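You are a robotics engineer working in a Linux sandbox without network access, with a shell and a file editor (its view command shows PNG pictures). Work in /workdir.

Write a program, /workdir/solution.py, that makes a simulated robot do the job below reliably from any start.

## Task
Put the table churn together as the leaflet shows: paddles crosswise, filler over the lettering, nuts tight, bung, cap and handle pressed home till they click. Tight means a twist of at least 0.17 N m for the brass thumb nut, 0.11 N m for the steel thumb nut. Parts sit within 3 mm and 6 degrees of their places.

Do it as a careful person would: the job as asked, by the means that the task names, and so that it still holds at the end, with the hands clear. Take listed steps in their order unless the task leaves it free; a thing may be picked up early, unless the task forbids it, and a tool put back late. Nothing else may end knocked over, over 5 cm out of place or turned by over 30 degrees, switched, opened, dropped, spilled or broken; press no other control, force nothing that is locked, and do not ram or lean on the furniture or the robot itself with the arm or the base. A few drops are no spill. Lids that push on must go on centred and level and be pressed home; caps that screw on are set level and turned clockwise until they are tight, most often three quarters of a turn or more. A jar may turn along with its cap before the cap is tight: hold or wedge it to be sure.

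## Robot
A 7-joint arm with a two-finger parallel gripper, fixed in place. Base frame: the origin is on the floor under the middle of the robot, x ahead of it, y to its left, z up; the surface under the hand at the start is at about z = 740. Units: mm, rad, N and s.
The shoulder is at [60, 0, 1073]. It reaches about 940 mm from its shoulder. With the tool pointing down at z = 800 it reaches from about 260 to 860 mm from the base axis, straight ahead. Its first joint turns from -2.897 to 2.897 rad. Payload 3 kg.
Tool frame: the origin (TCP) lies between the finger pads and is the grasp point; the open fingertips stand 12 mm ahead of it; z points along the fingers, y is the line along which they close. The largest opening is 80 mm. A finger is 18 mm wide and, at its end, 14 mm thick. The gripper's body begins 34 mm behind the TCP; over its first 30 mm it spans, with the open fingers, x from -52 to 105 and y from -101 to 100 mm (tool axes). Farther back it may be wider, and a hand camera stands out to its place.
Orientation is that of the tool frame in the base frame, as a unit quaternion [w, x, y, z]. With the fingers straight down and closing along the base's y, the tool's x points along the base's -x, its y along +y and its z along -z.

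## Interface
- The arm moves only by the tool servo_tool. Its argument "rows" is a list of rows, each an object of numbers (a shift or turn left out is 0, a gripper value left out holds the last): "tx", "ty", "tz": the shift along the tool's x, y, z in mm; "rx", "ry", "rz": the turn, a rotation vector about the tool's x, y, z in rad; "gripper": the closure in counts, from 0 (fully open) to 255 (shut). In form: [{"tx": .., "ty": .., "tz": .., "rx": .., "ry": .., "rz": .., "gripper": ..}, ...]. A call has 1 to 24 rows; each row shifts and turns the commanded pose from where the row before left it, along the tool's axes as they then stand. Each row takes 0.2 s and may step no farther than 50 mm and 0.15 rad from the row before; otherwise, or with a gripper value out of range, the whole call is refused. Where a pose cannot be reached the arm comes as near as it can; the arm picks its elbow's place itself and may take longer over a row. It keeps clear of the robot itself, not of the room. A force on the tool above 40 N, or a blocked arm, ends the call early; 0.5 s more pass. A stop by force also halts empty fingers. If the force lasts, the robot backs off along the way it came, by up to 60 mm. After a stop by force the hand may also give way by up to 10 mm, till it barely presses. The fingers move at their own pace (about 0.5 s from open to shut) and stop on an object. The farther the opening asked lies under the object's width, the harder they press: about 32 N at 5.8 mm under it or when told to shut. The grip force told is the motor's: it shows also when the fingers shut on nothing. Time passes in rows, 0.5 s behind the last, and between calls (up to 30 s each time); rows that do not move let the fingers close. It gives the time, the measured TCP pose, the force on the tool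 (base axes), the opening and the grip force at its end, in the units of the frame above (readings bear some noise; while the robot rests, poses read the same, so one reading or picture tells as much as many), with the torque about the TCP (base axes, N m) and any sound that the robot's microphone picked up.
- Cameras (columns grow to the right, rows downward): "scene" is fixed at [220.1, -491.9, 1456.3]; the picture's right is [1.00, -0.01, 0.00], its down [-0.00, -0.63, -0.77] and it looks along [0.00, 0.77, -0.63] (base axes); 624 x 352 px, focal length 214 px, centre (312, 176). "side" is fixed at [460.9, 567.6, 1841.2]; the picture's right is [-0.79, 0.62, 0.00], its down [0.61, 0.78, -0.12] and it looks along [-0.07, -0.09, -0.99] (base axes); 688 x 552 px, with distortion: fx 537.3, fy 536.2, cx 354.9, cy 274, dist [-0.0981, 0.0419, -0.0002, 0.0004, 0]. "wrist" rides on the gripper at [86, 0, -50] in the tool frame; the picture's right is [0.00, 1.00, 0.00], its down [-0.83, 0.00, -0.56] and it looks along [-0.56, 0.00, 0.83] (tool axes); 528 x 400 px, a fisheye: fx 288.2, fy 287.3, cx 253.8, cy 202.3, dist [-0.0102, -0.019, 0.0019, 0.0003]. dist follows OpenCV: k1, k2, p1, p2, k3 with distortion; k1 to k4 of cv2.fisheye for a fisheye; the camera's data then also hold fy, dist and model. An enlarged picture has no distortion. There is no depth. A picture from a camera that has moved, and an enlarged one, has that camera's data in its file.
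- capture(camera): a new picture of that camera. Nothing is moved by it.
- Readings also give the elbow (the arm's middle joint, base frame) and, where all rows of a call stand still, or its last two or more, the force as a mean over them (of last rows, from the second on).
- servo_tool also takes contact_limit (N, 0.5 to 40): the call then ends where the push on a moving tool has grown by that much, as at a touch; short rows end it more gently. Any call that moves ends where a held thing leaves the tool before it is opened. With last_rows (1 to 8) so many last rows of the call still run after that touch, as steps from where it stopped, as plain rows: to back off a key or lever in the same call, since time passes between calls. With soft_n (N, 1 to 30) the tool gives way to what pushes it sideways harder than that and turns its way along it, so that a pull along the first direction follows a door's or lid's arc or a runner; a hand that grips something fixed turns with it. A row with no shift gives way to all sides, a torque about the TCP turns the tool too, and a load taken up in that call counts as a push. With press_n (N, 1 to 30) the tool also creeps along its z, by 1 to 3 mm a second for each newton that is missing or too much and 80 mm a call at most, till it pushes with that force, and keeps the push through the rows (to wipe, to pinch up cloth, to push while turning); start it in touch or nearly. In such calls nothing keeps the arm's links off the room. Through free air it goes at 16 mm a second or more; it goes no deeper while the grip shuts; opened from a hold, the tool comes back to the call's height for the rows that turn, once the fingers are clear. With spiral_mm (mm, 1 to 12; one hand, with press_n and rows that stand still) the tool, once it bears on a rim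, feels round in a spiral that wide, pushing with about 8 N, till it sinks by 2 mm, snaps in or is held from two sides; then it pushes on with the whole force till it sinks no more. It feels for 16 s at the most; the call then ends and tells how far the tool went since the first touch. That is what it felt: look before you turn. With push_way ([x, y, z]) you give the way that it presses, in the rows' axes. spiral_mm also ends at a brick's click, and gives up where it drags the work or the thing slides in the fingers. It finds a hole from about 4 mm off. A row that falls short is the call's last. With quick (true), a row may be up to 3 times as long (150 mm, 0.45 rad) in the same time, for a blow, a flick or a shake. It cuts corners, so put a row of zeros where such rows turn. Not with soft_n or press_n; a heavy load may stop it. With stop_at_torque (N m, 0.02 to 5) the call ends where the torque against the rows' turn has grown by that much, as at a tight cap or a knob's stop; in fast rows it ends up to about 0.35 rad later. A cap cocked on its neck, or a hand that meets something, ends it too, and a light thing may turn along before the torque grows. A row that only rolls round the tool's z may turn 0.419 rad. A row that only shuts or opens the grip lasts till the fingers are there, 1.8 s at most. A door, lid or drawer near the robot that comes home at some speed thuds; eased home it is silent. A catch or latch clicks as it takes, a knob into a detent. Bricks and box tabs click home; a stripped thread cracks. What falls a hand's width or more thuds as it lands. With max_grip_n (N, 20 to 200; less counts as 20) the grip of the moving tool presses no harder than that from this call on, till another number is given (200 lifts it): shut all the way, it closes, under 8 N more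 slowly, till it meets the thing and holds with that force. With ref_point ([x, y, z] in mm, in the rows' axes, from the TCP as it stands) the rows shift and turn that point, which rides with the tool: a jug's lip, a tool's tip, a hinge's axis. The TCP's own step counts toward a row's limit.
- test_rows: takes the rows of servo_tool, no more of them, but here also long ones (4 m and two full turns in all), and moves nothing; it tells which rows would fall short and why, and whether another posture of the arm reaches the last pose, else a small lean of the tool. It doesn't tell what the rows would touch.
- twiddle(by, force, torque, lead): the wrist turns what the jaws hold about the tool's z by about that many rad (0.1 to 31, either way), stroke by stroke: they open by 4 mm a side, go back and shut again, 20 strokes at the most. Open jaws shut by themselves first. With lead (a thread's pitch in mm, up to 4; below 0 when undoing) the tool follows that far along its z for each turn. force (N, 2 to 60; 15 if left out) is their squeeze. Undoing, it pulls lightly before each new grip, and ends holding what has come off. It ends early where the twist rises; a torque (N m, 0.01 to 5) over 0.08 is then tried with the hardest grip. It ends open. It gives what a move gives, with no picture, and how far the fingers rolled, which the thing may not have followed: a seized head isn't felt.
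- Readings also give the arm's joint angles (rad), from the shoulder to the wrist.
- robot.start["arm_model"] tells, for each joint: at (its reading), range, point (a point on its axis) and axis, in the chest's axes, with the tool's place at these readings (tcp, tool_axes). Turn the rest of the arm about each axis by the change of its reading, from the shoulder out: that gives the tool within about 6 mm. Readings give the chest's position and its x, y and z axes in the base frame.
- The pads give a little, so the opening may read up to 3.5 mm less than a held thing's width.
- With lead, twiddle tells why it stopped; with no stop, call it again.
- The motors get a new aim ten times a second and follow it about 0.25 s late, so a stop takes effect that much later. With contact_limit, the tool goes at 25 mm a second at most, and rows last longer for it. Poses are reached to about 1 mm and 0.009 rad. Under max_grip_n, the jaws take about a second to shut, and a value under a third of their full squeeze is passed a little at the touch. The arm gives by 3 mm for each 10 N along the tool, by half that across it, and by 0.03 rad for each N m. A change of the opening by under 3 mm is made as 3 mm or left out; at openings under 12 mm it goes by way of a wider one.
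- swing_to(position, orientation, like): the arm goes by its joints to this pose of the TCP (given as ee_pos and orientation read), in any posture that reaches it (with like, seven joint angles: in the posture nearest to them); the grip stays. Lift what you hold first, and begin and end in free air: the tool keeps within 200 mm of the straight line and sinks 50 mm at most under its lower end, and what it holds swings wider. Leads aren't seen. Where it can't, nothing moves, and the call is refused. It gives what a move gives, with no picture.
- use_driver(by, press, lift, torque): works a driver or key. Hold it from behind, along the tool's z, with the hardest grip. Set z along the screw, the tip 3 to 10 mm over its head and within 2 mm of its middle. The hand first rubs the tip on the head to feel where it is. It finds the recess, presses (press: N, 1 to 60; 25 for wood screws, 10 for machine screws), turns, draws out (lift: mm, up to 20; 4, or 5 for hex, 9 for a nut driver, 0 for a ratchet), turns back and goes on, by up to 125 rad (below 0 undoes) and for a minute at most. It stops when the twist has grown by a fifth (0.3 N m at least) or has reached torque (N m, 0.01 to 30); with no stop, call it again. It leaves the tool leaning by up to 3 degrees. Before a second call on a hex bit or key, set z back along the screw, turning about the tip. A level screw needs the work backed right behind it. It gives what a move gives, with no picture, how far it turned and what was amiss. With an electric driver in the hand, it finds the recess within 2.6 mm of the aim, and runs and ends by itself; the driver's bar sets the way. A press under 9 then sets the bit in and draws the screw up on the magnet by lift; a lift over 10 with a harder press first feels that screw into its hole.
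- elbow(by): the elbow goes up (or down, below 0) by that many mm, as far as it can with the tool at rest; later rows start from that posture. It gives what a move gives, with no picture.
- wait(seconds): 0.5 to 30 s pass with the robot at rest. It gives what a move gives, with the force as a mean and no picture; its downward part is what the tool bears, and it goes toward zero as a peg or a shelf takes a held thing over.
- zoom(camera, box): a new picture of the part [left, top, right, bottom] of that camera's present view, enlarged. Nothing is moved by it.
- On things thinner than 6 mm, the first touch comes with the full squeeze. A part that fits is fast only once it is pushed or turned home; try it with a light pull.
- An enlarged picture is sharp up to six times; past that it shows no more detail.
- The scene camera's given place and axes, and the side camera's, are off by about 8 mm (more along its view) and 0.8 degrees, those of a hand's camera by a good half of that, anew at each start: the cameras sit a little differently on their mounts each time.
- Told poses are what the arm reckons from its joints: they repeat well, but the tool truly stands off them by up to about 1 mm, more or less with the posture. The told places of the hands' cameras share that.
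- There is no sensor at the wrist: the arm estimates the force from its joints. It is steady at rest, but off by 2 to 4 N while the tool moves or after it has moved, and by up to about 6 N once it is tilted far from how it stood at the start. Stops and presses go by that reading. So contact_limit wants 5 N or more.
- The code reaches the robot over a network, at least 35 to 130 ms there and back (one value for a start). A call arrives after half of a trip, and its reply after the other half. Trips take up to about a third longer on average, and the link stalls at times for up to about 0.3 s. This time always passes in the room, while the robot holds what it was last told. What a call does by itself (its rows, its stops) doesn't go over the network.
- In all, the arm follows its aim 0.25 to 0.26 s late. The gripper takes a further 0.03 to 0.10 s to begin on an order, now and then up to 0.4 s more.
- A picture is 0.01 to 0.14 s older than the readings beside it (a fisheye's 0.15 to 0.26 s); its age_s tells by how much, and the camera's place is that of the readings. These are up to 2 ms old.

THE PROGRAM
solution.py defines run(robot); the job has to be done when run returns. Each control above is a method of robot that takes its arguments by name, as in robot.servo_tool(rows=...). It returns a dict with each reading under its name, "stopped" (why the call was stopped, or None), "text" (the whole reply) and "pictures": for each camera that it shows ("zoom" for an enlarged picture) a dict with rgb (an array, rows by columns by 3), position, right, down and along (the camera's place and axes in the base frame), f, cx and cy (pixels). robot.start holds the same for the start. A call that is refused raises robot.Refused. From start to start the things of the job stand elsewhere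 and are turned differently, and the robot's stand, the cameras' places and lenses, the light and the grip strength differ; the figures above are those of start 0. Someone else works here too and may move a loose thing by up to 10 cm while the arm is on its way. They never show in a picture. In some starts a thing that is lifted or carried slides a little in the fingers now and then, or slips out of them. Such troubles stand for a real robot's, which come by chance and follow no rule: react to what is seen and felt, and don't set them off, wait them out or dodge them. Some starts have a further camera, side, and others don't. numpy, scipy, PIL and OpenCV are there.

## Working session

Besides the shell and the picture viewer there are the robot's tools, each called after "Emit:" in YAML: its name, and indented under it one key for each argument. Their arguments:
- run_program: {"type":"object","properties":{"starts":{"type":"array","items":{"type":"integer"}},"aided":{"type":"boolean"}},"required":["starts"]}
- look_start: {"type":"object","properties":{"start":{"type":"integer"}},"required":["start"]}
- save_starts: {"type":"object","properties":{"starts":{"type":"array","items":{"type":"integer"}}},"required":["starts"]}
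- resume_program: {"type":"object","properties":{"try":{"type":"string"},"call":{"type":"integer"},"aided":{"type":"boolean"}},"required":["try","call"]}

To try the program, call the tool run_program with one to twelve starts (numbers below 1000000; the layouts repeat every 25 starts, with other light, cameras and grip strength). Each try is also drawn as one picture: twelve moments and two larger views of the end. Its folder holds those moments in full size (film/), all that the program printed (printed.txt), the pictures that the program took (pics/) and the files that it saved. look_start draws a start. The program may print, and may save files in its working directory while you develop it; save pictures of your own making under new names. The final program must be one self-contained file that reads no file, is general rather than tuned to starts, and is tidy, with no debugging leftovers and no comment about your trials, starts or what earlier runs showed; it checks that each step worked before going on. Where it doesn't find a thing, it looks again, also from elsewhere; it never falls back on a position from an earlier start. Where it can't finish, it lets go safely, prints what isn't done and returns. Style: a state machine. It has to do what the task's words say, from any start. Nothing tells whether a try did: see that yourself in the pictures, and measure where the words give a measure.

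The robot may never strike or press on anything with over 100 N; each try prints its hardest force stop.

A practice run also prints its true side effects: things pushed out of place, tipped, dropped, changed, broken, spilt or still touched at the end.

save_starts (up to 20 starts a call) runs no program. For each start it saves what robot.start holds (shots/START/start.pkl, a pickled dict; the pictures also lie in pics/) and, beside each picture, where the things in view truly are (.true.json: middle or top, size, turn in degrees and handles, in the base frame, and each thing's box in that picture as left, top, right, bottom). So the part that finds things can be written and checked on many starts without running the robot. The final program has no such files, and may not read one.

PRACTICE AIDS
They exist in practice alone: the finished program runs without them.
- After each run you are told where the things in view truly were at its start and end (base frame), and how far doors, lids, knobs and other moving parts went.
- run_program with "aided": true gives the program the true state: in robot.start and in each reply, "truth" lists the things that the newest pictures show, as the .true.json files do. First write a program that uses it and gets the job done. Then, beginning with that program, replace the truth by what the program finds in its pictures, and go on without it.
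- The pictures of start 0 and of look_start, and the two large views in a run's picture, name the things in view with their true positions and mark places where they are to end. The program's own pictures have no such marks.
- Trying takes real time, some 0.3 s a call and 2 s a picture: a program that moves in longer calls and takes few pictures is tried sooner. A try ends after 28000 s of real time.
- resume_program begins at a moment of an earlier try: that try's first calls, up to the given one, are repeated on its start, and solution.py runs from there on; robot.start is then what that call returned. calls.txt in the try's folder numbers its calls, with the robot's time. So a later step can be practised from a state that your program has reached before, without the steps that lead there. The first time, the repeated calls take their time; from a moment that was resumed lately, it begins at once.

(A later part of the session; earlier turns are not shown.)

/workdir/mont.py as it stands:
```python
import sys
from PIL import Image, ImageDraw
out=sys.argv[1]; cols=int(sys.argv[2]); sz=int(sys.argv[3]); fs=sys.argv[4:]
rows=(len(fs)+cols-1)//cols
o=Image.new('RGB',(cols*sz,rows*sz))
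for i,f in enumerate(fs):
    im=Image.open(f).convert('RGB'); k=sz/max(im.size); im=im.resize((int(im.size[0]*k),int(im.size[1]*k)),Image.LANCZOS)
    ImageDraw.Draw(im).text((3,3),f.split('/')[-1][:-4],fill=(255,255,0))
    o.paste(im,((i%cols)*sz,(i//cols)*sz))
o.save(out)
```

```bash
cd /workdir; cat src/p4_parts.py src/p5_table.py src/p6_job.py
```

```text
# ---------------------------------------------------------------- the parts and the leaflet's steps

@dataclass(eq=False)
class Kind:
    """A sort of part and how it is gripped: the tool's point lies at grip, in the part's axes."""
    name: str
    shape: Shape
    tint: tuple             # of its main body, against the table's colour
    area: float             # that it covers on the table
    symmetry: int = 0       # how often it matches itself in a turn; 0 if it is round
    width: float = 0.0      # between the fingers
    grip: tuple = (0, 0)    # (x, z)
    grip_turns: int = 24    # how many ways round the fingers may take it

    def turns(self, count):
        """So many turns to the full circle, as far as they differ for this kind."""
        return around(max(1, count // self.symmetry), 2 * np.pi / self.symmetry) if self.symmetry else np.zeros(1)


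CROCK = Kind('crock', crock_shape(), (0.55, 0.45, -0.9), 14000, 2)
HOLDER = Kind('spindle holder', holder_shape(), (0.35, 0.3, -0.4), 3700, 4)
SPINDLE = Kind('spindle', spindle_shape(), (0, 0, -0.3), 1500, 4, 10, (0, 128), 4)
PADDLE = Kind('paddle', paddle_shape(), (0.17, 0.35, -0.1), 1300, 2, 24, (0, 22), 2)
COLLAR = Kind('collar', collar_shape(), (0.5, 0.3, -0.9), 550, 0, 25.8, (0, 15))
LID = Kind('lid', lid_shape(), (0.17, 0.35, -0.1), 13500, 1, 26, (30, 21.5), 2)
BRASS_NUT = Kind('brass nut', nut_shape(11.2, 14), (0.2, 0.7, -0.4), 420, 0, 22, (0, 21.5))
BUNG = Kind('bung', bung_shape(), (0.17, 0.35, -0.1), 680, 0, 29, (0, 27))
PINION = Kind('pinion', pinion_shape(), (0.2, 0.7, -0.4), 600, 4, 21, (0, 22))
CAP = Kind('cap', cap_shape(), (0.2, 0.1, -1.3), 280, 0, 18, (0, 16))
WHEEL = Kind('wheel', wheel_shape(), (0.8, 0.15, -1.0), 3600, 1, 20, (0, 21), 2)
STEEL_NUT = Kind('steel nut', nut_shape(10.5, 12), (0, 0, -0.2), 370, 0, 20.5, (0, 16))
HANDLE = Kind('handle', handle_shape(), (0.5, 0.4, -0.9), 800, 0, 21, (0, 36))
STUD = stud_shape()


@dataclass(eq=False)
class Thing:
    kind: Kind
    frame: np.ndarray
    mounted: bool = False

    @property
    def place(self):
        return self.frame[:3, 3]

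    @property
    def cloud(self):
        return apply(self.frame, self.kind.shape.cloud)


class Finish(Enum):
    REST = auto()       # set down on its seat
    SLIDE = auto()      # let go on the spindle, to slide down to its seat
    PRESS = auto()      # pressed home till it clicks
    SCREW = auto()      # turned till it is tight


@dataclass
class Step:
    """A part goes to its seat on a base; it meets peg or hole at the height entry, both in the base's axes."""
    name: str
    kind: Kind
    base: Kind
    seat: tuple
    entry: float
    finish: Finish = Finish.REST
    torque: float = 0.0


FOOT = BEARING_TOP - FLANGE[0]
STEPS = (
    Step('spindle', SPINDLE, CROCK, (0, 0, FOOT), BEARING_TOP),
    Step('first paddle', PADDLE, SPINDLE, (0, 0, FLANGE[1]), SPINDLE_LENGTH, Finish.SLIDE),
    Step('collar', COLLAR, SPINDLE, (0, 0, FLANGE[1] + 24), SPINDLE_LENGTH, Finish.SLIDE),
    Step('second paddle', PADDLE, SPINDLE, (0, 0, FLANGE[1] + 38), SPINDLE_LENGTH, Finish.SLIDE),
    Step('lid', LID, CROCK, (0, 0, RIM), FOOT + SPINDLE_LENGTH),
    Step('first brass nut', BRASS_NUT, LID, (STUD_X, 0, LUG_TOP), STUD_TOP - RIM, Finish.SCREW, 0.17),
    Step('second brass nut', BRASS_NUT, LID, (-STUD_X, 0, LUG_TOP), STUD_TOP - RIM, Finish.SCREW, 0.17),
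    Step('bung', BUNG, LID, (0, FILLER_Y, 0), DISC_TOP, Finish.PRESS),
    Step('pinion', PINION, SPINDLE, (0, 0, RIM + BAR_TOP - FOOT), SPINDLE_LENGTH),
    Step('cap', CAP, SPINDLE, (0, 0, 139.5), SPINDLE_LENGTH, Finish.PRESS),
    Step('wheel', WHEEL, LID, (0, POST_Y, POST_BOSS), POST_TOP),
    Step('steel nut', STEEL_NUT, LID, (0, POST_Y, POST_BOSS + WHEEL_HUB), POST_TOP, Finish.SCREW, 0.11),
    Step('handle', HANDLE, WHEEL, (CRANK_X, 0, CRANK_BOSS), CRANK_TOP, Finish.PRESS),
)


# ---------------------------------------------------------------- what lies on the table

def tints(colours, white):
    """Red over green, green over blue and lightness, as logarithms against the table's colour."""
    red, green, blue = np.moveaxis(np.log((colours + 8) / (white + 8)), -1, 0)
    return np.stack([red - green, green - blue, green], -1)


def table_white(views):
    pixels = np.vstack([cv2.blur(view.image, (5, 5))[:320:6, ::6].reshape(-1, 3) for view in views])
    return np.median(pixels[pixels[:, 2] > np.percentile(pixels[:, 2], 65)], 0)


def disc(radius):
    return cv2.getStructuringElement(cv2.MORPH_ELLIPSE, (2 * radius + 1,) * 2)


def bare_table(view, white):
    """Masks of the pixels that show the bare table and of those that the hand doesn't hide."""
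    tint = tints(cv2.GaussianBlur(view.image, (0, 0), 1.0), white)
    slope = np.hypot(*np.gradient(tint[..., 2]))
    marked = (np.hypot(tint[..., 0], tint[..., 1]) > 0.15) | (tint[..., 2] < -0.9) | (slope > 0.035)
    height, width = marked.shape
    coarse = np.stack(np.meshgrid(np.arange(2, width, 4), np.arange(2, height, 4)), -1)
    open_view = view.shows(view.on_level(coarse, TABLE).reshape(-1, 3), margin=0).reshape(coarse.shape[:2])
    open_view = cv2.resize(cv2.erode(np.uint8(open_view), disc(3)), (width, height), interpolation=cv2.INTER_NEAREST)
    plain = open_view & (1 - cv2.morphologyEx(np.uint8(marked), cv2.MORPH_CLOSE, disc(3)))
    _, labels, stats, _ = cv2.connectedComponentsWithStats(plain, connectivity=4)
    return np.uint8(plain & (stats[labels, cv2.CC_STAT_AREA] > 7000)), open_view


class TableMap:
    """A grid over the table: what some view showed bare, and what no view did."""
    CELL, HALF = 2.0, 1100.0

    def __init__(self, views, white):
        line = np.arange(-self.HALF, self.HALF, self.CELL, dtype=np.float32)
        self.bare, seen = np.zeros((2, len(line), len(line)), bool)
        for view in views:
            corners = np.float32([(0, 0), (1, 0), (1, 1), (0, 1)]) * (np.array(view.image.shape[1::-1]) - 1)
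            cells = self.cells(view.on_level(corners, TABLE + 9))
            warp = cv2.getPerspectiveTransform(np.float32(corners), np.float32(cells))
            for total, mask in zip((self.bare, seen), bare_table(view, white)):
                total |= cv2.warpPerspective(mask, warp, total.shape, flags=cv2.INTER_NEAREST) > 0
        self.covered = np.uint8(~self.bare)
        self.seen = seen

    def cells(self, points):
        return (points[..., :2] - SHOULDER[:2] + self.HALF) / self.CELL

    def points(self, mask):
        return np.c_[np.c_[columns, rows] * self.CELL - self.HALF + SHOULDER[:2], np.full(len(rows), TABLE)]

    def read(self, grid, points):
        cells = np.clip(np.round(self.cells(points)).astype(int), 0, len(grid) - 1)
        return grid[cells[..., 1], cells[..., 0]]

    def blobs(self):
        """The points of each patch that is small enough to be a part."""
        covered = cv2.morphologyEx(self.covered, cv2.MORPH_OPEN, disc(1))
        count, labels, stats, _ = cv2.connectedComponentsWithStats(covered, connectivity=4)
        areas = stats[:, cv2.CC_STAT_AREA] * self.CELL ** 2
        return [self.points(labels == i) for i in range(1, count) if 70 < areas[i] < 45000]

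    def explain(self, thing):
        hull = cv2.convexHull(np.round(self.cells(thing.cloud)).astype(np.int32))
        cv2.fillConvexPoly(self.covered, hull, 0)
        cv2.polylines(self.covered, [hull], True, 0, 5)


def tint_match(views, kind, frame, white):
    """From 0 to 1: how well the colour at that pose suits the kind, in the view where it suits best."""
    points = apply(frame, kind.shape.patch)
    shown = [view.colours(view.project(points)[view.shows(points)][None])[0] for view in views if view.shows(points).sum() > 8]
    errors = [np.linalg.norm((tints(np.median(c, 0), white) - kind.tint) / (0.2, 0.3, 0.8)) for c in shown]
    return np.exp(-0.5 * min(errors, default=9) ** 2)


def resting_poses(kind, place):
    """How a part of that kind stands or lies on the table as it is laid out."""
    if kind is HANDLE:
        return [standing(place, a) @ pose((-21, 0, 7.4)) @ turn(Y, 1.46) for a in around(24)]
    return [standing(place, a) for a in kind.turns(max(24, round(kind.shape.high[0] * 0.8)))]


def recognise(views, kind, blob, white, others):
    """The best pose of that kind within the blob, and how well edges and colour bear it out."""
    centre = blob.mean(0)
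    points = blob[::len(blob) // 40 + 1] + 10 * Z
    views = sorted(views, key=lambda v: 2 * -v.shows(points, others).mean() + unit(centre - v.camera[:3, 3])[2])
    views = [v for v in views[:3] if v is views[0] or v.shows(points, others).mean() > 0.8]
    reach = 5 + np.sqrt(max(len(blob) * TableMap.CELL ** 2 - kind.area, 0.01 * kind.area))
    starts = resting_poses(kind, centre)
    spread = (*ON_TABLE[:5], 1.0 if len(starts) > 1 else FIXED)
    frame, _ = locate(views[:1], kind.shape, starts, reach, spread, others, radii=(4, 3, 2))
    agreed = np.mean([fit([view], kind.shape, frame, spread, others, radii=(4, 2, 2))[1] for view in views])
    return frame, agreed, tint_match(views, kind, frame, white)


# ---------------------------------------------------------------- the job

class State(Enum):
    SURVEY = auto()
    STUDY_CROCK = auto()
    NEXT_STEP = auto()
    FIND = auto()
    RESTAGE = auto()
    PICK = auto()
    MOUNT = auto()
    SECURE = auto()
    CHECK = auto()
    RECOVER = auto()
    FINISH = auto()
    END = auto()


SURE = 0.42     # the agreement from which a fit is believed
PLAY = 9.0      # how much wider than a part the fingers open
HOVER = 45.0


def backed_off(tool, distance):
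    return shifted(tool, -distance * tool[:3, 2])


def box_round(point, half):
    return point + half * np.array([(a, b, c) for a in (-1, 1) for b in (-1, 1) for c in (-1, 1)])


def outline(shape, frame, margin):
    points = apply(frame, shape.cloud)
    return np.vstack([points + sign * margin * way for way in (X, Y) for sign in (-1, 1)])


class Job:
    def __init__(self, robot):
        self.arm = Arm(robot)
        self.things = []
        self.index = 0          # of the step in hand
        self.part = None        # the thing that this step mounts
        self.held = None        # its pose in the tool frame while it is gripped
        self.grasp = None
        self.attempts = 0

    def run(self, state=State.SURVEY):
        while state is not State.END:
            try:
                state = getattr(self, state.name.lower())()
            except Trouble as trouble:
                print(f'{self.step.name}: {trouble}')
                state = State.RECOVER

    # ------------------------------------------------------------ what is known

    @property
    def step(self):
        return STEPS[min(self.index, len(STEPS) - 1)]

    def on_churn(self, kind):
        return next((t for t in self.things if t.mounted and t.kind is kind), None)

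    def cloud(self, *without):
        return np.vstack([t.cloud for t in self.things if t not in without and not (t is self.part and self.held is not None)])

    def in_the_way(self, thing):
        """The other things near enough to hide some of this one."""
        return [(t.kind.shape, self.arm.tool @ self.held if t is self.part and self.held is not None else t.frame)
                for t in self.things if t is not thing and (t is self.part or np.linalg.norm(t.place - thing.place) < 250)]

    # ------------------------------------------------------------ choosing poses

    def go(self, goal):
        self.arm.travel(goal, self.cloud(), None if self.held is None else apply(self.held, self.part.kind.shape.cloud))

    @staticmethod
    def awkwardness(tool):
        return 4 * abs(to_polar(tool)[3] - 0.4) + 0.4 * max(0, stretch(tool) - 670) + 40 * tilt_of(tool @ DOWN)

    def ranked(self, tools, opening, cloud, rise=HOVER, least=2.5):
        """The poses that the hand can reach and leave backward without touching anything, best first."""
        costs = []
        for index, tool in enumerate(tools):
            if in_reach(tool) and in_reach(backed_off(tool, rise)):
                room = min(clearance(backed_off(tool, back), opening, cloud) for back in spaced(0, rise, 25))
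                if room >= least:
                    costs.append((self.awkwardness(tool) + 3 * max(0, 12 - room), index))
        return [tools[index] for _, index in sorted(costs)]

    def seats(self):
        """The poses in which the step's part may sit on the churn."""
        step = self.step
        base = self.on_churn(step.base).frame
        seat = standing(apply(base, step.seat), yaw_of(base))
        if step.kind is PADDLE and self.on_churn(PADDLE):
            along = yaw_of(self.on_churn(PADDLE).frame) + QUARTER
            return [spun(seat, wrapped(along - yaw_of(base), QUARTER) * 0 + QUARTER * round((along - yaw_of(base)) / QUARTER) + a) for a in around(2)]
        return [spun(seat, a) for a in around({PADDLE: 4, PINION: 4, LID: 1}.get(step.kind, 24))]

    def mounting_poses(self, held):
        step = self.step
        depth = max(step.seat[2], step.entry - step.kind.grip[1] - 29) if step.finish is Finish.SLIDE else step.seat[2]
        tools = [shifted(seat, (depth - step.seat[2]) * Z) @ inverse(held) for seat in self.seats()]
        around_it = [t for t in self.things if t.kind is SPINDLE and step.base is SPINDLE]
        return self.ranked(tools, step.kind.width + PLAY, self.cloud(self.part, *around_it), step.entry - depth + 10, 1.0)

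    def upright_grasp(self):
        """The best grip from straight above that also serves to mount the part, if there is one."""
        kind, frame = self.part.kind, self.part.frame
        if tilt_of(frame) > 0.15:
            return None
        tools = [frame @ pose((x, 0, kind.grip[1])) @ turn(Z, a) @ DOWN
                 for x in {kind.grip[0], -kind.grip[0]} for a in around(kind.grip_turns)]
        if kind is LID:
            tools = [t for t in tools if (inverse(t) @ frame)[0, 3] > 0]
        if kind is WHEEL:
            tools = [t for t in tools if (inverse(t) @ frame)[0, 0] < 0]
        return next((tool for tool in self.ranked(tools, kind.width + PLAY, self.cloud(self.part))
                     if self.mounting_poses(inverse(tool) @ frame)), None)

    # ------------------------------------------------------------ measuring

    def measure_loose(self, thing, views, reach=7.0):
        """Fits a thing that lies near where it was last seen."""
        kind, others = thing.kind, self.in_the_way(thing)
        if kind is SPINDLE:
            return self.measure_spindle(thing, views, reach)
        turning = kind.symmetry or tilt_of(thing.frame) > 0.5
        starts = [spun(thing.frame, a) for a in (np.linspace(-0.16, 0.16, 5) if turning else (0,))]
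        frame, agreed = locate(views, kind.shape, starts, reach, (*ON_TABLE[:5], 1.0 if turning else FIXED), others)
        if agreed >= SURE:
            thing.frame = frame
        return agreed >= SURE

    def measure_spindle(self, spindle, views, reach):
        """Fits the spindle, which leans and turns about its foot in holder or bearing."""
        foot = pose(apply(spindle.frame, (0, 0, 12)))
        upright = standing(spindle.place, yaw_of(spindle.frame))
        shape, others = SPINDLE.shape, self.in_the_way(spindle)
        leans = spaced(-0.07, 0.07, 0.012) if not self.on_churn(LID) else spaced(-0.024, 0.024, 0.012)
        starts = [foot @ pose(axes=rotation((a, b, 0))) @ inverse(foot) @ spun(upright, c)
                  for a in leans for b in leans for c in SPINDLE.turns(24)]
        frame, agreed = locate(views, shape, starts, 1.0, (1, 1, 0.5, 0.05, 0.05, 1.0), others, count=5, pivot=foot)
        if agreed >= SURE:
            spindle.frame = frame
        return agreed >= SURE

    def measure_held(self):
        """Fits the part between the fingers."""
        kind, tool = self.part.kind, self.arm.tool
        view = self.arm.look(outline(kind.shape, tool @ self.held, 5))
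        tool = view.tool
        prior = tool @ self.held
        starts = [tool @ turn(Y, a) @ self.held for a in (0, -0.06, 0.06, -0.14, 0.14)]
        spin = 0.1 if kind.symmetry else FIXED
        frame, agreed = locate([view], kind.shape, starts, 3.0, (0.6, 0.6, 1.0, 0.015, 0.05, spin), (),
                               (tool[:3, 1], tool[:3, 2]), pivot=tool, prior=prior)
        if agreed >= SURE:
            self.held = inverse(tool) @ frame
        return agreed >= SURE

    def measure_churn(self, views, reach=6.0):
        """Fits the churn by its lid or crock and moves all that is mounted along with it."""
        body = self.on_churn(LID) or self.on_churn(CROCK)
        starts = [spun(body.frame, a) for a in np.linspace(-0.08, 0.08, 5)]
        frame, agreed = locate(views, body.kind.shape, starts, reach, (FREE, FREE, 1.0, 0.002, 0.002, 1.0), self.in_the_way(body))
        if agreed < SURE:
            return False
        change = frame @ inverse(body.frame)
        for thing in self.things:
            if thing.mounted:
                thing.frame = change @ thing.frame
        return True

    # ------------------------------------------------------------ states

    def study_crock(self):
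        """Calibrates the camera on the fingers and the crock, and finds the side with the lettering."""
        arm, crock = self.arm, self.on_churn(CROCK)
        near = yaw_of(crock.frame) + QUARTER
        near += np.pi * (abs(wrapped(near - bearing(crock.place))) > QUARTER)
        views = []
        for yaw, slant in ((near, 0.9), (near + 1.9, 0.55), (near - 1.9, 0.2)):
            wish = lambda tool: abs(wrapped(yaw_of(tool @ DOWN) - yaw)) + abs(tilt_of(tool @ arm.mount @ DOWN) - slant)
            tools = [arm.viewpoint(crock.place + 60 * Z, 255, yaw + a, s) for a in around(18) for s in (0.2, 0.55, 0.9)]
            self.go(next(t for t in sorted(tools, key=wish) if self.ranked([t], OPEN, self.cloud(), 0, 25)))
            views.append(arm.look())
        fingers, _ = locate(views[:1], views[0].hand, [views[0].tool], 10, (FREE,) * 3 + (FIXED,) * 3, (), views[0].camera[:3, :2].T,
                            count=5, radii=(10, 8, 6, 4, 3, 2))
        arm.mount[:3, 3] -= apply(inverse(views[0].tool), fingers[:3, 3])
        starts = [spun(crock.frame, a) for a in np.linspace(-0.1, 0.1, 5)]
        frame, _ = locate(views[-1:], CROCK.shape, starts, 14, others=self.in_the_way(crock))
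        crock.frame, agreed, _ = calibrate(views, CROCK.shape, frame)
        print(agreed, _, arm.mount[:3, 3], departure(arm.mount, arm.told_mount, arm.told_mount), crock.place)
        if agreed < SURE:
            raise Trouble('the crock is not where it was seen')
        return State.NEXT_STEP

    def next_step(self):
        if self.index == len(STEPS):
            return State.FINISH
        self.attempts = 0
        return State.FIND

    def find(self):
        loose = [t for t in self.things if t.kind is self.step.kind and not t.mounted]
        self.part = min(loose, key=lambda t: distance_out(t.place))
        self.grasp = self.upright_grasp()
        return State.RESTAGE if self.grasp is None else State.PICK

    def take(self, grasp):
        """Looks at the part from over the grasp, grips it and lifts it."""
        part, arm = self.part, self.arm
        relative = inverse(part.frame) @ grasp
        arm.grip(part.kind.width + PLAY)
        self.go(backed_off(grasp, HOVER))
        if not self.measure_loose(part, [arm.look(outline(part.kind.shape, part.frame, 10))]):
            raise Trouble('the part is not where it was seen')
        grasp = part.frame @ relative
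        arm.move(backed_off(grasp, 25), rest=1)
        arm.move(grasp, speed=8)
        held = inverse(arm.tool) @ part.frame
        arm.grip(0)
        if not -4 < arm.opening - part.kind.width < 1.5:
            raise Trouble(f'the fingers closed to {arm.opening} mm')
        self.held = held
        arm.move(shifted(arm.tool, 30 * (part.frame[:3, 2] if part.kind is SPINDLE else Z)), speed=8, rest=1)

    def pick(self):
        self.take(self.grasp)
        return State.MOUNT

    def sight(self, tool):
        """Measures the held part and its seat from both sides of the pose from which it will go on."""
        step, arm, views = self.step, self.arm, []
        base = self.on_churn(step.base)
        peg = apply(base.frame, (*step.seat[:2], step.entry))
        body = self.on_churn(LID) or self.on_churn(CROCK)
        height = peg[2] + 18 - (tool @ self.held)[2, 3]
        if step.kind is SPINDLE:
            height += 95
        for side in (-1, 1):
            self.go(shifted(tool, height * Z + side * (75 if step.kind is LID else 30) * tool[:3, 1]))
            if side < 0 and not self.measure_held():
                raise Trouble('the part is not seen between the fingers')
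            top = apply(body.frame, (0, 0, RIM if body.kind is CROCK else BAR_TOP))
            views.append(arm.look(np.vstack([box_round(peg, 22), box_round(top, (50, 50, 5))])))
        if not self.measure_churn(views):
            raise Trouble('the churn is not where it was seen')
        if SPINDLE in (step.base, ) or step.kind is LID:
            if not self.measure_spindle(self.on_churn(SPINDLE), views, 3):
                raise Trouble('the spindle is not seen')
        return views

    def way_in(self, views):
        """The part's poses from just over its peg or hole to where the fingers leave it."""
        step, now = self.step, self.arm.tool @ self.held
        seat = min(self.seats(), key=lambda frame: gap(frame, now)[1])
        if not step.kind.symmetry or step.kind in (SPINDLE, WHEEL):
            seat = standing(seat[:3, 3], yaw_of(now))
        if step.kind is BRASS_NUT:
            lid, rise = self.on_churn(LID), (step.entry - step.seat[2]) * Z
            stud, _ = fit(views, STUD, shifted(seat, rise), (0.6, 0.6, FIXED, FIXED, FIXED, FIXED), [(LID.shape, lid.frame)])
            seat = shifted(stud, -rise)
        if SPINDLE is not step.base and step.kind is not LID:
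            return [shifted(seat, (step.entry - step.seat[2] + 3) * Z), seat]
        spindle, crock = self.on_churn(SPINDLE).frame, self.on_churn(CROCK).frame
        on_axis = [standing(apply(spindle, z * Z), yaw_of(seat)) for z in (SPINDLE_LENGTH + 3, 131)]
        if step.finish is Finish.PRESS:
            return [on_axis[0], seat]
        if step.finish is Finish.SLIDE:
            seat = standing(apply(crock, (FOOT + step.entry - step.kind.grip[1] - 29) * Z), yaw_of(seat))
        return [*on_axis, shifted(seat, (on_axis[1][2, 3] - seat[2, 3] - 2) * Z), seat]

    def mount(self):
        step, arm = self.step, self.arm
        tools = self.mounting_poses(self.held)
        if not tools:
            raise Trouble('the seat is out of reach')
        first, *rest = [frame @ inverse(self.held) for frame in self.way_in(self.sight(tools[0]))]
        arm.move(shifted(first, max(arm.tool[2, 3] - first[2, 3], 10) * Z), rest=1)
        arm.move(shifted(first, 6 * Z), speed=12)
        arm.move(first, speed=4)
        if step.finish is not Finish.SLIDE:
            rest[-1] = shifted(rest[-1], -5 * Z)
        for goal in rest:
            if arm.feel(goal):
                break
        return State.SECURE

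    def let_go(self):
        self.part.frame = self.arm.tool @ self.held
        self.arm.grip(self.part.kind.width + PLAY)
        self.held = None

    def secure(self):
        step, arm, part = self.step, self.arm, self.part
        if step.finish is not Finish.SLIDE:
            arm.move(shifted(arm.tool, 2 * Z), rest=0)
        self.let_go()
        seat = min(self.seats(), key=lambda frame: gap(frame, part.frame)[1])
        part.frame, part.mounted = standing(seat[:3, 3], yaw_of(part.frame)), True
        arm.move(shifted(arm.tool, 60 * Z), speed=12)
        return State.CHECK

    def check(self):
        self.index += 1
        return State.NEXT_STEP

    def recover(self):
        return State.END

    def finish(self):
        return State.END


def run(robot):
    Job(robot).run()
```

```bash
cd /workdir/dev; cat build.py dbg.py cheat.py lib.py x1.py t4.py
```

```text
# build.py [extra files] [resume=RUN:STEP:STATE[:k]] [stop=STEP:STATE]
import glob,sys,pickle,base64
src=''.join(open(f).read() for f in sorted(glob.glob('/workdir/src/p[0-9]_*.py'))).rstrip()+'\n'
for extra in sys.argv[1:]:
    if extra.startswith('resume='):
        run,step,state,*k=extra[7:].split(':'); run=glob.glob(f'/workdir/runs/{run}*')[0]
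        m=[m for m in pickle.load(open(run+'/log.pkl','rb'))['marks'] if (m['step'],m['state'])==(int(step),state)][int(k[0]) if k else 0]
        src+=f"\nRESUME=({m['n']},{state!r},{base64.b64encode(m['blob'])!r})\n"; print('resume',run.split('/')[-1],'call',m['n'])
    elif extra.startswith('stop='):
        step,state=extra[5:].split(':'); src+=f"\nSTOP=({step},{state!r})\n"
    else: src+='\n\n'+open('/workdir/dev/'+extra).read()
open('/workdir/solution.py','w').write(src); compile(src,'solution.py','exec'); print(len(src.splitlines()),'lines')
# ---- debugging harness (never part of the final program)
import pickle, sys, time, base64, traceback
KINDS={k.name:k for k in list(globals().values()) if isinstance(k,Kind)}
SHAPES={id(k.shape):n for n,k in KINDS.items()}; SHAPES[id(STUD)]='stud'
NAMES={'churn crock':'crock','churn spindle':'spindle','churn paddle':'paddle','paddle collar':'collar','churn lid':'lid','churn pinion':'pinion','crank wheel':'wheel','brass thumb nut':'brass nut','spindle cap':'cap','steel thumb nut':'steel nut','crank handle':'handle','filler bung':'bung','spindle holder':'spindle holder'}
class Spy:
    def __init__(s,robot,n0=0):
        s.r=robot; s.Refused=robot.Refused; s.start=robot.start; s.n=n0; s.truth=[]; s.views={}; s.fits=[]; s.marks=[]; s.quiet=False
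    def __getattr__(s,name):
        f=getattr(s.r,name)
        def g(**k):
            r=f(**k); s.n+=1
            if 'truth' in r: s.truth=r['truth'] if isinstance(r['truth'],list) else r['truth']['things']
            if 'ee_pos' in r:
                odd={a:b for a,b in k.items() if a!='rows'}; grip=[x['gripper'] for x in k.get('rows',[]) if 'gripper' in x]
                extra={a:b for a,b in r.items() if a not in ('stopped','text','time_s','ee_pos','orientation','wrist_force','moment','grip_width','grasp_force','joint angles','elbow','chest position','chest axes','pictures','truth',"joints allow a turn about the tool's z of") and 'mean' not in a}
                if odd or grip or r['stopped'] or extra:
                    print(f'   #{s.n} {name} {odd or ""} {grip or ""} p={r["ee_pos"]} F={r["wrist_force"]} M={r["moment"]} w={r["grip_width"]} {extra or ""} {(r["stopped"] or "")[:200]}')
            return r
        return g
def brief(T): return f'{T[:3,3].round(2)} yaw {np.degrees(yaw_of(T)):.1f} tilt {np.degrees(tilt_of(T)):.1f}'
def name_of(shape): return SHAPES.get(id(shape),'other')
def overlay(view,shape,T,others,text,name):
    im=np.uint8(view.image).copy(); P,uv,n=view.edges(shape,T,others)
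    if len(P):
        off,st=view.nearest_edges(uv,n,3)
        for p,o,s in zip(uv,off,st): cv2.circle(im,tuple(np.int32(p*16)),16,(0,90,255) if abs(o)<1.5 and s>.3 else (255,0,255),-1,cv2.LINE_AA,4)
    cv2.putText(im,text,(4,20),0,.6,(0,0,0),4); cv2.putText(im,text,(4,20),0,.6,(255,255,0),1); cv2.imwrite(name,im[...,::-1],[cv2.IMWRITE_JPEG_QUALITY,85])
_look,_locate=Arm.look,locate
def look_(self,points=None):
    v=_look(self,points); v.n=SPY.n; v.truth=SPY.truth
    SPY.views[v.n]=dict(f=v.focal,c=v.centre,tool=v.tool,w=self.opening,truth=SPY.truth,mount=v.mount.copy()); return v
Arm.look=look_
LOUD=[True]
def locate(views,shape,starts,reach,spread=ON_TABLE,others=(),*a,**k):
    t=time.process_time(); T,s=_locate(views,shape,starts,reach,spread,others,*a,**k)
    if LOUD[0] and not isinstance(views[0].n,str):
        print(f'   fit#{views[0].n} {name_of(shape)} {s:.2f} {brief(T)} ({time.process_time()-t:.1f}s)')
        SPY.fits.append(dict(views=[v.n for v in views],shape=name_of(shape),starts=starts,reach=reach,spread=spread,others=[(name_of(x),y) for x,y in others],a=a,k=k,T=T,s=s,mount=views[0].mount.copy()))
        for v in views[:2]: overlay(v,shape,T,others,f'{v.n} {name_of(shape)} {s:.2f}',f'f{v.n:04d}_{name_of(shape).split()[0]}.jpg')
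    return T,s
_held=Job.measure_held
def held_(self,*a):
    was=self.held; ok=_held(self,*a); print('   held',ok,brief(DOWN@self.held),'rot',rotation_vector((self.held@inverse(was))[:3,:3]).round(3),'moved',(self.held[:3,3]-was[:3,3]).round(2)); return ok
Job.measure_held=held_
def freeze(job):
    d={k:v for k,v in job.__dict__.items() if k not in ('arm','things','part')}
    return dict(d=d,things=[(t.kind.name,t.frame.tolist(),t.mounted) for t in job.things],part=job.things.index(job.part) if job.part in job.things else None,mount=job.arm.mount.tolist(),told=job.arm.told_mount.tolist(),tool=job.arm.tool.tolist(),opening=job.arm.opening,lens={k:(v if k!='rgb' else None) for k,v in job.arm.lens.items()})
def thaw(robot,st):
    job=Job.__new__(Job); arm=job.arm=Arm.__new__(Arm); arm.robot=robot; arm.lens=dict(st['lens'],rgb=np.zeros((400,528,3))); arm.mount=np.array(st['mount']); arm.told_mount=np.array(st['told']); arm.tool=np.array(st['tool']); arm.opening=st['opening']; arm.reply={}
    job.__dict__.update(st['d']); job.things=[Thing(KINDS[n],np.array(f),m) for n,f,m in st['things']]; job.part=None if st['part'] is None else job.things[st['part']]
    return job
def truth_frame(t):
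    kind=KINDS[NAMES[t['name']]]; c=np.array(t['centre']); yaw=np.radians(t['yaw'])
    if kind is HANDLE: F=standing(c,yaw)@turn(Y,-np.radians(t['tilt'])); return shifted(F,-21*F[:3,2])
    return standing((c[0],c[1],744.5 if kind is SPINDLE else TABLE),yaw)
def cheat_survey(self):
    seen={}
    for cam in ('side','scene'):
        SPY.capture(camera=cam)
        for t in SPY.truth: seen[(t['name'],tuple(t['centre']))]=t
    self.things=[Thing(KINDS[NAMES[t['name']]],truth_frame(t),t['name']=='churn crock') for t in seen.values() if t['name'] in NAMES]
    return State.STUDY_CROCK
def wrap_state(name):
    f=getattr(Job,name)
    def g(self):
        print(f'== {name} [{self.step.name}] call {SPY.n}'); SPY.marks.append(dict(n=SPY.n,state=name,step=self.index,blob=pickle.dumps(freeze(self))))
        if STOP and (self.index,name)==STOP: return State.END
        return f(self)
    setattr(Job,name,g)
RESUME=None; STOP=None
def run(robot):
    global SPY
    for s in State:
        if hasattr(Job,s.name.lower()): wrap_state(s.name.lower())
    try:
        if RESUME:
            n,state,blob=RESUME; SPY=Spy(robot,n); job=thaw(SPY,pickle.loads(base64.b64decode(blob))); job.run(State[state.upper()])
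        else:
            SPY=Spy(robot); job=Job(SPY); job.run()
    except Exception: print(traceback.format_exc()[-1500:])
    pickle.dump(dict(views=SPY.views,fits=SPY.fits,marks=SPY.marks),open('log.pkl','wb'))
Job.survey=cheat_survey
import glob,pickle,sys,time,json
for f in sorted(glob.glob('/workdir/src/p[0-9]_*.py')): exec(compile(open(f).read(),f,'exec'))
def draw(view,items,k=1.5,others=()):
    im=cv2.resize(np.uint8(view.image),None,fx=k,fy=k,interpolation=cv2.INTER_CUBIC)
    for sh,T in items:
        P,uv,n=view.edges(sh,T,others)
        if not len(P): continue
        off,st=view.nearest_edges(uv,n,3)
        for p,o,s in zip(uv,off,st): cv2.circle(im,tuple(np.int32(((p+.5)*k-.5)*16)),int(16*1.3),(0,90,255) if abs(o)<1.5 and s>.3 else (255,0,255),-1,cv2.LINE_AA,4)
    return im
def save(name,ims,cols,sz=None):
    if sz: ims=[cv2.resize(i,(sz,int(sz*i.shape[0]/i.shape[1])),interpolation=cv2.INTER_AREA) for i in ims]
    ims=list(ims)
    while len(ims)%cols: ims.append(np.zeros_like(ims[0]))
    cv2.imwrite(name,np.vstack([np.hstack(ims[i:i+cols]) for i in range(0,len(ims),cols)])[...,::-1])
def label(im,t): cv2.putText(im,t,(4,22),0,.7,(0,0,0),4); cv2.putText(im,t,(4,22),0,.7,(255,255,0),1); return im
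NOM=pose((86,0,-50),squared_up(np.array([[0,1,0],[-.8269,0,-.5624],[-.5624,0,.8269]]).T))
def axes_of(pic):
    u,_,vt=np.linalg.svd(np.array([pic['right'],pic['down'],pic['along']],float).T); return u@vt
def oldviews(run,mount):
    L=pickle.load(open(f'/workdir/runs/{run}/log.pkl','rb'))
    return [View(e['pic'],pose(e['p'],axes_of(e['pic'])@NOM[:3,:3].T),e['w'],mount) for e in L]
def newviews(run):
    D=pickle.load(open(f'/workdir/runs/{run}/log.pkl','rb')); mount=D['mount'].copy()
    V=[View(e['pic'],e['tool'],e['w'],mount) for e in D['log']]
    for v,e in zip(V,D['log']): v.tag=e['tag']; v.truth=e.get('truth',[])
    return V
def truths(V):
    T={}
    for v in V:
        for t in v.truth: T[(t['name'],tuple(t['centre']))]=t
    return list(T.values())
def tframe(t): return standing((*t['centre'][:2],740),np.radians(t['yaw']))
import pickle
def run(robot):
    arm=Arm(robot); log=[]; T={}
    zoom=robot.zoom
    class R:
        Refused=robot.Refused; start=robot.start
        def __getattr__(s,n): return getattr(robot,n)
        def zoom(s,**k):
            r=zoom(**k); s.last=r
            tr=r['truth']; tr=tr if isinstance(tr,list) else tr['things']
            for t in tr: T[t['name']]=t
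            s.truth=tr
            return r
    arm.robot=rb=R()
    def shot(tag,pts=None):
        v=arm.look(pts); log.append(dict(tag=tag,pic=rb.last['pictures']['zoom'],tool=v.tool,w=arm.opening,truth=rb.truth,q=arm.reply['joint angles']))
    cloud=np.zeros((0,3))
    print(arm.told_mount.round(4))
    for r,azs in ((480,(-20,20,60,100)),(740,(105,79,53,27,1,-25))):
        for a in np.radians(azs):
            g=arm.viewpoint(place_at(a,r),400,a+np.pi,0.05)
            arm.travel(g,cloud); print(np.round(gap(arm.tool,g),3),arm.reply['joint angles'],round(stretch(g))); shot('survey')
    c=T['churn crock']; F=standing((*c['centre'][:2],740),np.radians(c['yaw'])); sh=crock_shape()
    cloud=np.vstack([apply(F,sh.cloud),[(*T['churn spindle']['centre'][:2],z) for z in range(740,900,8)]])
    b=bearing(F[:3,3])
    for dy,sl in ((-1.3,0.6),(0.3,0.8),(2.9,0.15)):
        g=arm.viewpoint(F[:3,3]+70*Z,250,b+dy,sl)
        if not in_reach(g): g=arm.viewpoint(F[:3,3]+70*Z,250,b+dy*.5,sl)
        arm.travel(g,cloud); print(np.round(gap(arm.tool,g),3),arm.reply['joint angles'],round(stretch(g))); shot('crock',apply(F,sh.cloud)*1.0+np.sign(apply(F,sh.cloud)-F[:3,3]-60*Z)*8)
    pickle.dump(dict(log=log,mount=arm.told_mount),open('log.pkl','wb'))
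from lib import *
NAMES={'churn crock':CROCK,'churn paddle':PADDLE,'paddle collar':COLLAR,'churn lid':LID,'churn pinion':PINION,'crank wheel':WHEEL,'brass thumb nut':BRASS_NUT,'spindle cap':CAP,'steel thumb nut':STEEL_NUT,'crank handle':HANDLE,'filler bung':BUNG,'spindle holder':HOLDER}
ims=[]
for run in ('009_start0','009_start8'):
    V=newviews(run)[:10]; T=[t for t in truths(V) if t['name'] in NAMES]; t0=time.time()
    white=table_white(V); M=TableMap(V,white); B=M.blobs(); print(white,time.time()-t0)
    ims.append(np.uint8(np.dstack([M.bare*255,M.bare*255,M.seen*255]))[::-1][:750,350:])
    for b in B:
        c=b.mean(0); t=min(T,key=lambda t:np.linalg.norm(c[:2]-t['centre'][:2])); d=np.linalg.norm(c[:2]-t['centre'][:2]); A=len(b)*4
        out=[]
        for k in NAMES.values():
            if .4<A/k.area<2.5:
                F,s,m=recognise(V,k,b,white,()); out.append((s*m**.3,f'{k.name} {s:.2f}/{m:.2f}'))
        print(f"{t['name']:16s} d={d:5.1f} A={A:6d}",[o for _,o in sorted(out)[::-1][:3]])
    print(time.time()-t0)
save('../pics/m.png',ims,2)
```

View /workdir/start0/pics/000_scene.png

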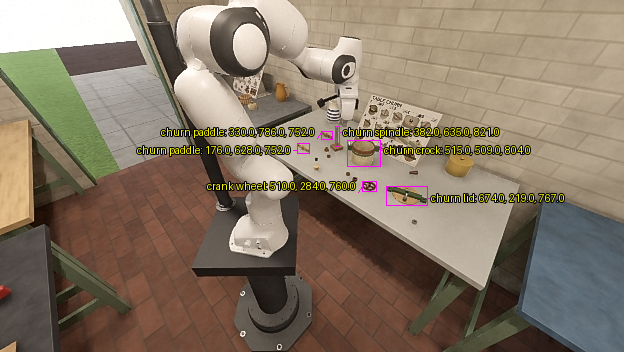

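```bash
cd /workdir; ls runs runs/010_start0 | head -100; cat runs/010_start0/printed.txt | head -120; cat summ.py
```

```text
runs:
003_start0
004_start0
005_start0
006_start0
007_start0
008_start0
009_start0
009_start8
010_start0

runs/010_start0:
calls.txt
f0005_other.jpg
f0012_crock.jpg
f0016_spindle.jpg
f0023_spindle.jpg
f0024_crock.jpg
f0026_crock.jpg
f0037_paddle.jpg
f0044_paddle.jpg
f0045_crock.jpg
f0045_spindle.jpg
f0047_crock.jpg
f0047_spindle.jpg
f0060_collar.jpg
f0067_collar.jpg
f0068_crock.jpg
f0068_spindle.jpg
f0070_crock.jpg
f0070_spindle.jpg
film
film.png
log.pkl
pics
printed.txt
solution.py
== survey [spindle] call 0
== study_crock [spindle] call 2
   fit#5 other 0.63 [505.83 408.87 935.14] yaw 85.8 tilt 162.6 (0.2s)
   fit#12 crock 0.60 [517.57 510.88 739.26] yaw 174.8 tilt 0.0 (0.2s)
0.5789383671882253 0.6232912537892245 [ 86.93140396   1.04979038 -53.09726408] [ 1.72864583e+00  1.44532903e+00 -3.18769358e+00  1.52182808e-02
 -1.48507277e-02 -2.10719675e-03] [514.41663511 509.58119037 737.08268553]
== next_step [spindle] call 12
== find [spindle] call 12
== pick [spindle] call 12
   #13 servo_tool  [194] p=[523.9, 505.7, 970.8] F=[-1.1, -0.8, -1.3] M=[0.12, -0.17, 0.16] w=18.6  
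   fit#16 spindle 0.58 [384.34 636.66 744.15] yaw -47.1 tilt 3.2 (3.4s)
   #19 servo_tool  [255] p=[377.9, 636.0, 871.7] F=[0.0, 0.9, 0.6] M=[-0.29, 0.09, 0.13] w=9.9  
== mount [spindle] call 20
   fit#23 spindle 0.62 [542.49 501.81 875.11] yaw -21.7 tilt 1.2 (0.2s)
   held True [   1.41    0.75 -128.59] yaw -91.5 tilt 1.1 rot [ 0.015 -0.012  0.031] moved [-1.94  0.97  0.86]
   fit#24 crock 0.47 [515.14 509.22 736.66] yaw 174.6 tilt 0.4 (0.3s)
   #30 servo_tool {'contact_limit': 7.0}  p=[517.0, 509.3, 874.7] F=[-1.5, -0.7, 0.5] M=[-0.07, 0.17, 0.05] w=9.9 {'stopped in row 24': "the force on the tool changed by as much as was asked; the commanded pose now lies on the row's line, as far along as the tool got"} stopped in row 24: the force on the tool changed by as much as was asked; the commanded pose now lies on the row's line, as far along as the tool got
== secure [spindle] call 30
   #32 servo_tool  [194] p=[517.7, 509.0, 876.7] F=[0.2, -0.1, -0.3] M=[-0.18, 0.16, -0.06] w=19.1  
== check [spindle] call 33
== next_step [first paddle] call 33
== find [first paddle] call 33
== pick [first paddle] call 33
   #34 servo_tool  [150] p=[517.1, 508.7, 936.2] F=[-1.2, 1.7, -2.0] M=[-0.19, -0.17, -0.05] w=33.1  
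   fit#37 paddle 0.54 [173.33 626.85 739.62] yaw 132.3 tilt 0.0 (0.2s)
   #40 servo_tool  [255] p=[172.4, 626.7, 761.8] F=[0.7, 0.6, -0.1] M=[-0.1, 0.19, 0.01] w=22.6  
== mount [first paddle] call 41
   fit#44 paddle 0.67 [541.22 501.1  910.8 ] yaw 67.8 tilt 1.4 (0.2s)
   held True [  1.23   2.35 -24.3 ] yaw 0.1 tilt 1.3 rot [0.01  0.021 0.001] moved [-1.74  3.14  2.22]
   fit#45 crock 0.50 [515.03 510.42 736.38] yaw 174.5 tilt 0.7 (0.3s)
   fit#45 spindle 0.52 [514.3  509.97 744.72] yaw -20.4 tilt 4.8 (3.5s)
   #51 servo_tool {'contact_limit': 7.0}  p=[527.2, 509.9, 899.0] F=[0.8, 0.2, -1.2] M=[-0.08, 0.16, 0.18] w=22.6  
   #52 servo_tool {'contact_limit': 7.0}  p=[516.8, 509.1, 898.5] F=[1.0, 0.6, -0.7] M=[-0.13, 0.11, 0.05] w=22.6  
   #53 servo_tool {'contact_limit': 7.0}  p=[516.8, 509.2, 874.2] F=[0.6, 1.1, 2.0] M=[-0.23, 0.11, 0.13] w=22.6  
   #54 servo_tool {'contact_limit': 7.0}  p=[516.8, 509.6, 868.0] F=[0.1, 0.8, -0.6] M=[-0.07, -0.01, 0.11] w=22.6  
== secure [first paddle] call 54
   #55 servo_tool  [150] p=[516.8, 509.5, 868.0] F=[0.2, 0.7, -0.5] M=[-0.06, 0.0, 0.1] w=32.5  
== check [first paddle] call 56
== next_step [collar] call 56
== find [collar] call 56
== pick [collar] call 56
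   #57 servo_tool  [144] p=[516.1, 509.4, 927.6] F=[-0.4, 0.2, -2.3] M=[-0.13, -0.11, 0.0] w=35.4  
   fit#60 collar 0.61 [447.48 333.23 738.72] yaw 157.0 tilt 0.0 (0.2s)
   #63 servo_tool  [255] p=[447.1, 334.0, 753.9] F=[-0.2, 0.0, 1.0] M=[0.11, 0.05, -0.04] w=24.6  
== mount [collar] call 64
   fit#67 collar 0.66 [543.74 502.83 912.87] yaw 159.7 tilt 2.7 (0.2s)
   held True [  0.48   2.39 -16.23] yaw 89.8 tilt 2.8 rot [ 0.007  0.048 -0.   ] moved [-1.01  2.93  1.25]
   fit#68 crock 0.57 [514.98 510.23 736.61] yaw 174.4 tilt 0.9 (0.3s)
   fit#68 spindle 0.53 [514.54 509.91 744.76] yaw -19.3 tilt 1.2 (3.3s)
   #74 servo_tool {'contact_limit': 7.0}  p=[515.4, 510.3, 892.2] F=[-0.3, 0.3, 0.6] M=[-0.16, -0.1, -0.01] w=24.6  
   #75 servo_tool {'contact_limit': 7.0}  p=[515.4, 510.4, 891.1] F=[-0.4, 1.3, 0.0] M=[-0.35, -0.11, 0.08] w=24.6  
   #76 servo_tool {'contact_limit': 7.0}  p=[515.8, 509.7, 889.7] F=[0.1, 1.6, -0.9] M=[-0.27, -0.08, 0.11] w=24.6  
   #77 servo_tool {'contact_limit': 7.0}  p=[516.1, 510.7, 867.7] F=[0.6, 1.8, 0.8] M=[-0.22, -0.01, 0.22] w=24.6  
== secure [collar] call 77
   #78 servo_tool  [144] p=[516.1, 510.7, 867.8] F=[1.5, 2.1, 0.8] M=[-0.24, 0.03, 0.25] w=34.5  
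== check [collar] call 79
== next_step [second paddle] call 79
== find [second paddle] call 79
Traceback (most recent call last):
  File "solution.py", line 1259, in run
    SPY=Spy(robot); job=Job(SPY); job.run()
                                  ~~~~~~~^^
  File "solution.py", line 908, in run
    state = getattr(self, state.name.lower())()
            ~~~~~~~^^^^^^^^^^^^^^^^^^^^^^^^^^
AttributeError: 'Job' object has no attribute 'restage'

import pickle, json, glob, numpy as np
for s in range(25):
    st=pickle.load(open(f'shots/{s}/start.pkl','rb'))
    th={}
    for f in glob.glob(f'shots/{s}/pics/*.true.json'):
        for t in json.load(open(f))['things']:
            th[(t['name'],tuple(t['centre']))]=t
    print('=====',s,st['ee_pos'],st['orientation'],{c:(p['rgb'].shape[:2],round(p['f']),np.round(p['position']).tolist()) for c,p in st['pictures'].items()})
    for k,t in sorted(th.items()):
        c=t['centre']
        print('  %-18s'%t['name'],c,t['size'],t['yaw'],t['tilt'],t['foot_top_z'],'r=%d'%np.hypot(c[0]-60,c[1]), {a:b for a,b in t.items() if a not in ('name','centre','size','yaw','tilt','foot_top_z','box')} or '')
```

```bash
cd /workdir; python3 mont.py pics/m.png 3 620 runs/010_start0/f0005_other.jpg runs/010_start0/f0012_crock.jpg runs/010_start0/f0023_spindle.jpg runs/010_start0/f0044_paddle.jpg runs/010_start0/f0045_spindle.jpg runs/010_start0/f0067_collar.jpg; ls runs/010_start0/pics | head -40
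```

```text
000_scene.json
000_scene.png
000_side.json
000_side.png
000_wrist.json
000_wrist.png
001_side.json
001_side.png
002_scene.json
002_scene.png
006_zoom.json
006_zoom.png
010_zoom.json
010_zoom.png
015_zoom.json
015_zoom.png
021_zoom.json
021_zoom.png
030_zoom.json
030_zoom.png
031_zoom.json
031_zoom.png
034_zoom.json
034_zoom.png
049_zoom.json
049_zoom.png
058_zoom.json
058_zoom.png
059_zoom.json
059_zoom.png
061_zoom.json
061_zoom.png
078_zoom.json
078_zoom.png
087_zoom.json
087_zoom.png
088_zoom.json
088_zoom.png
090_zoom.json
090_zoom.png
```

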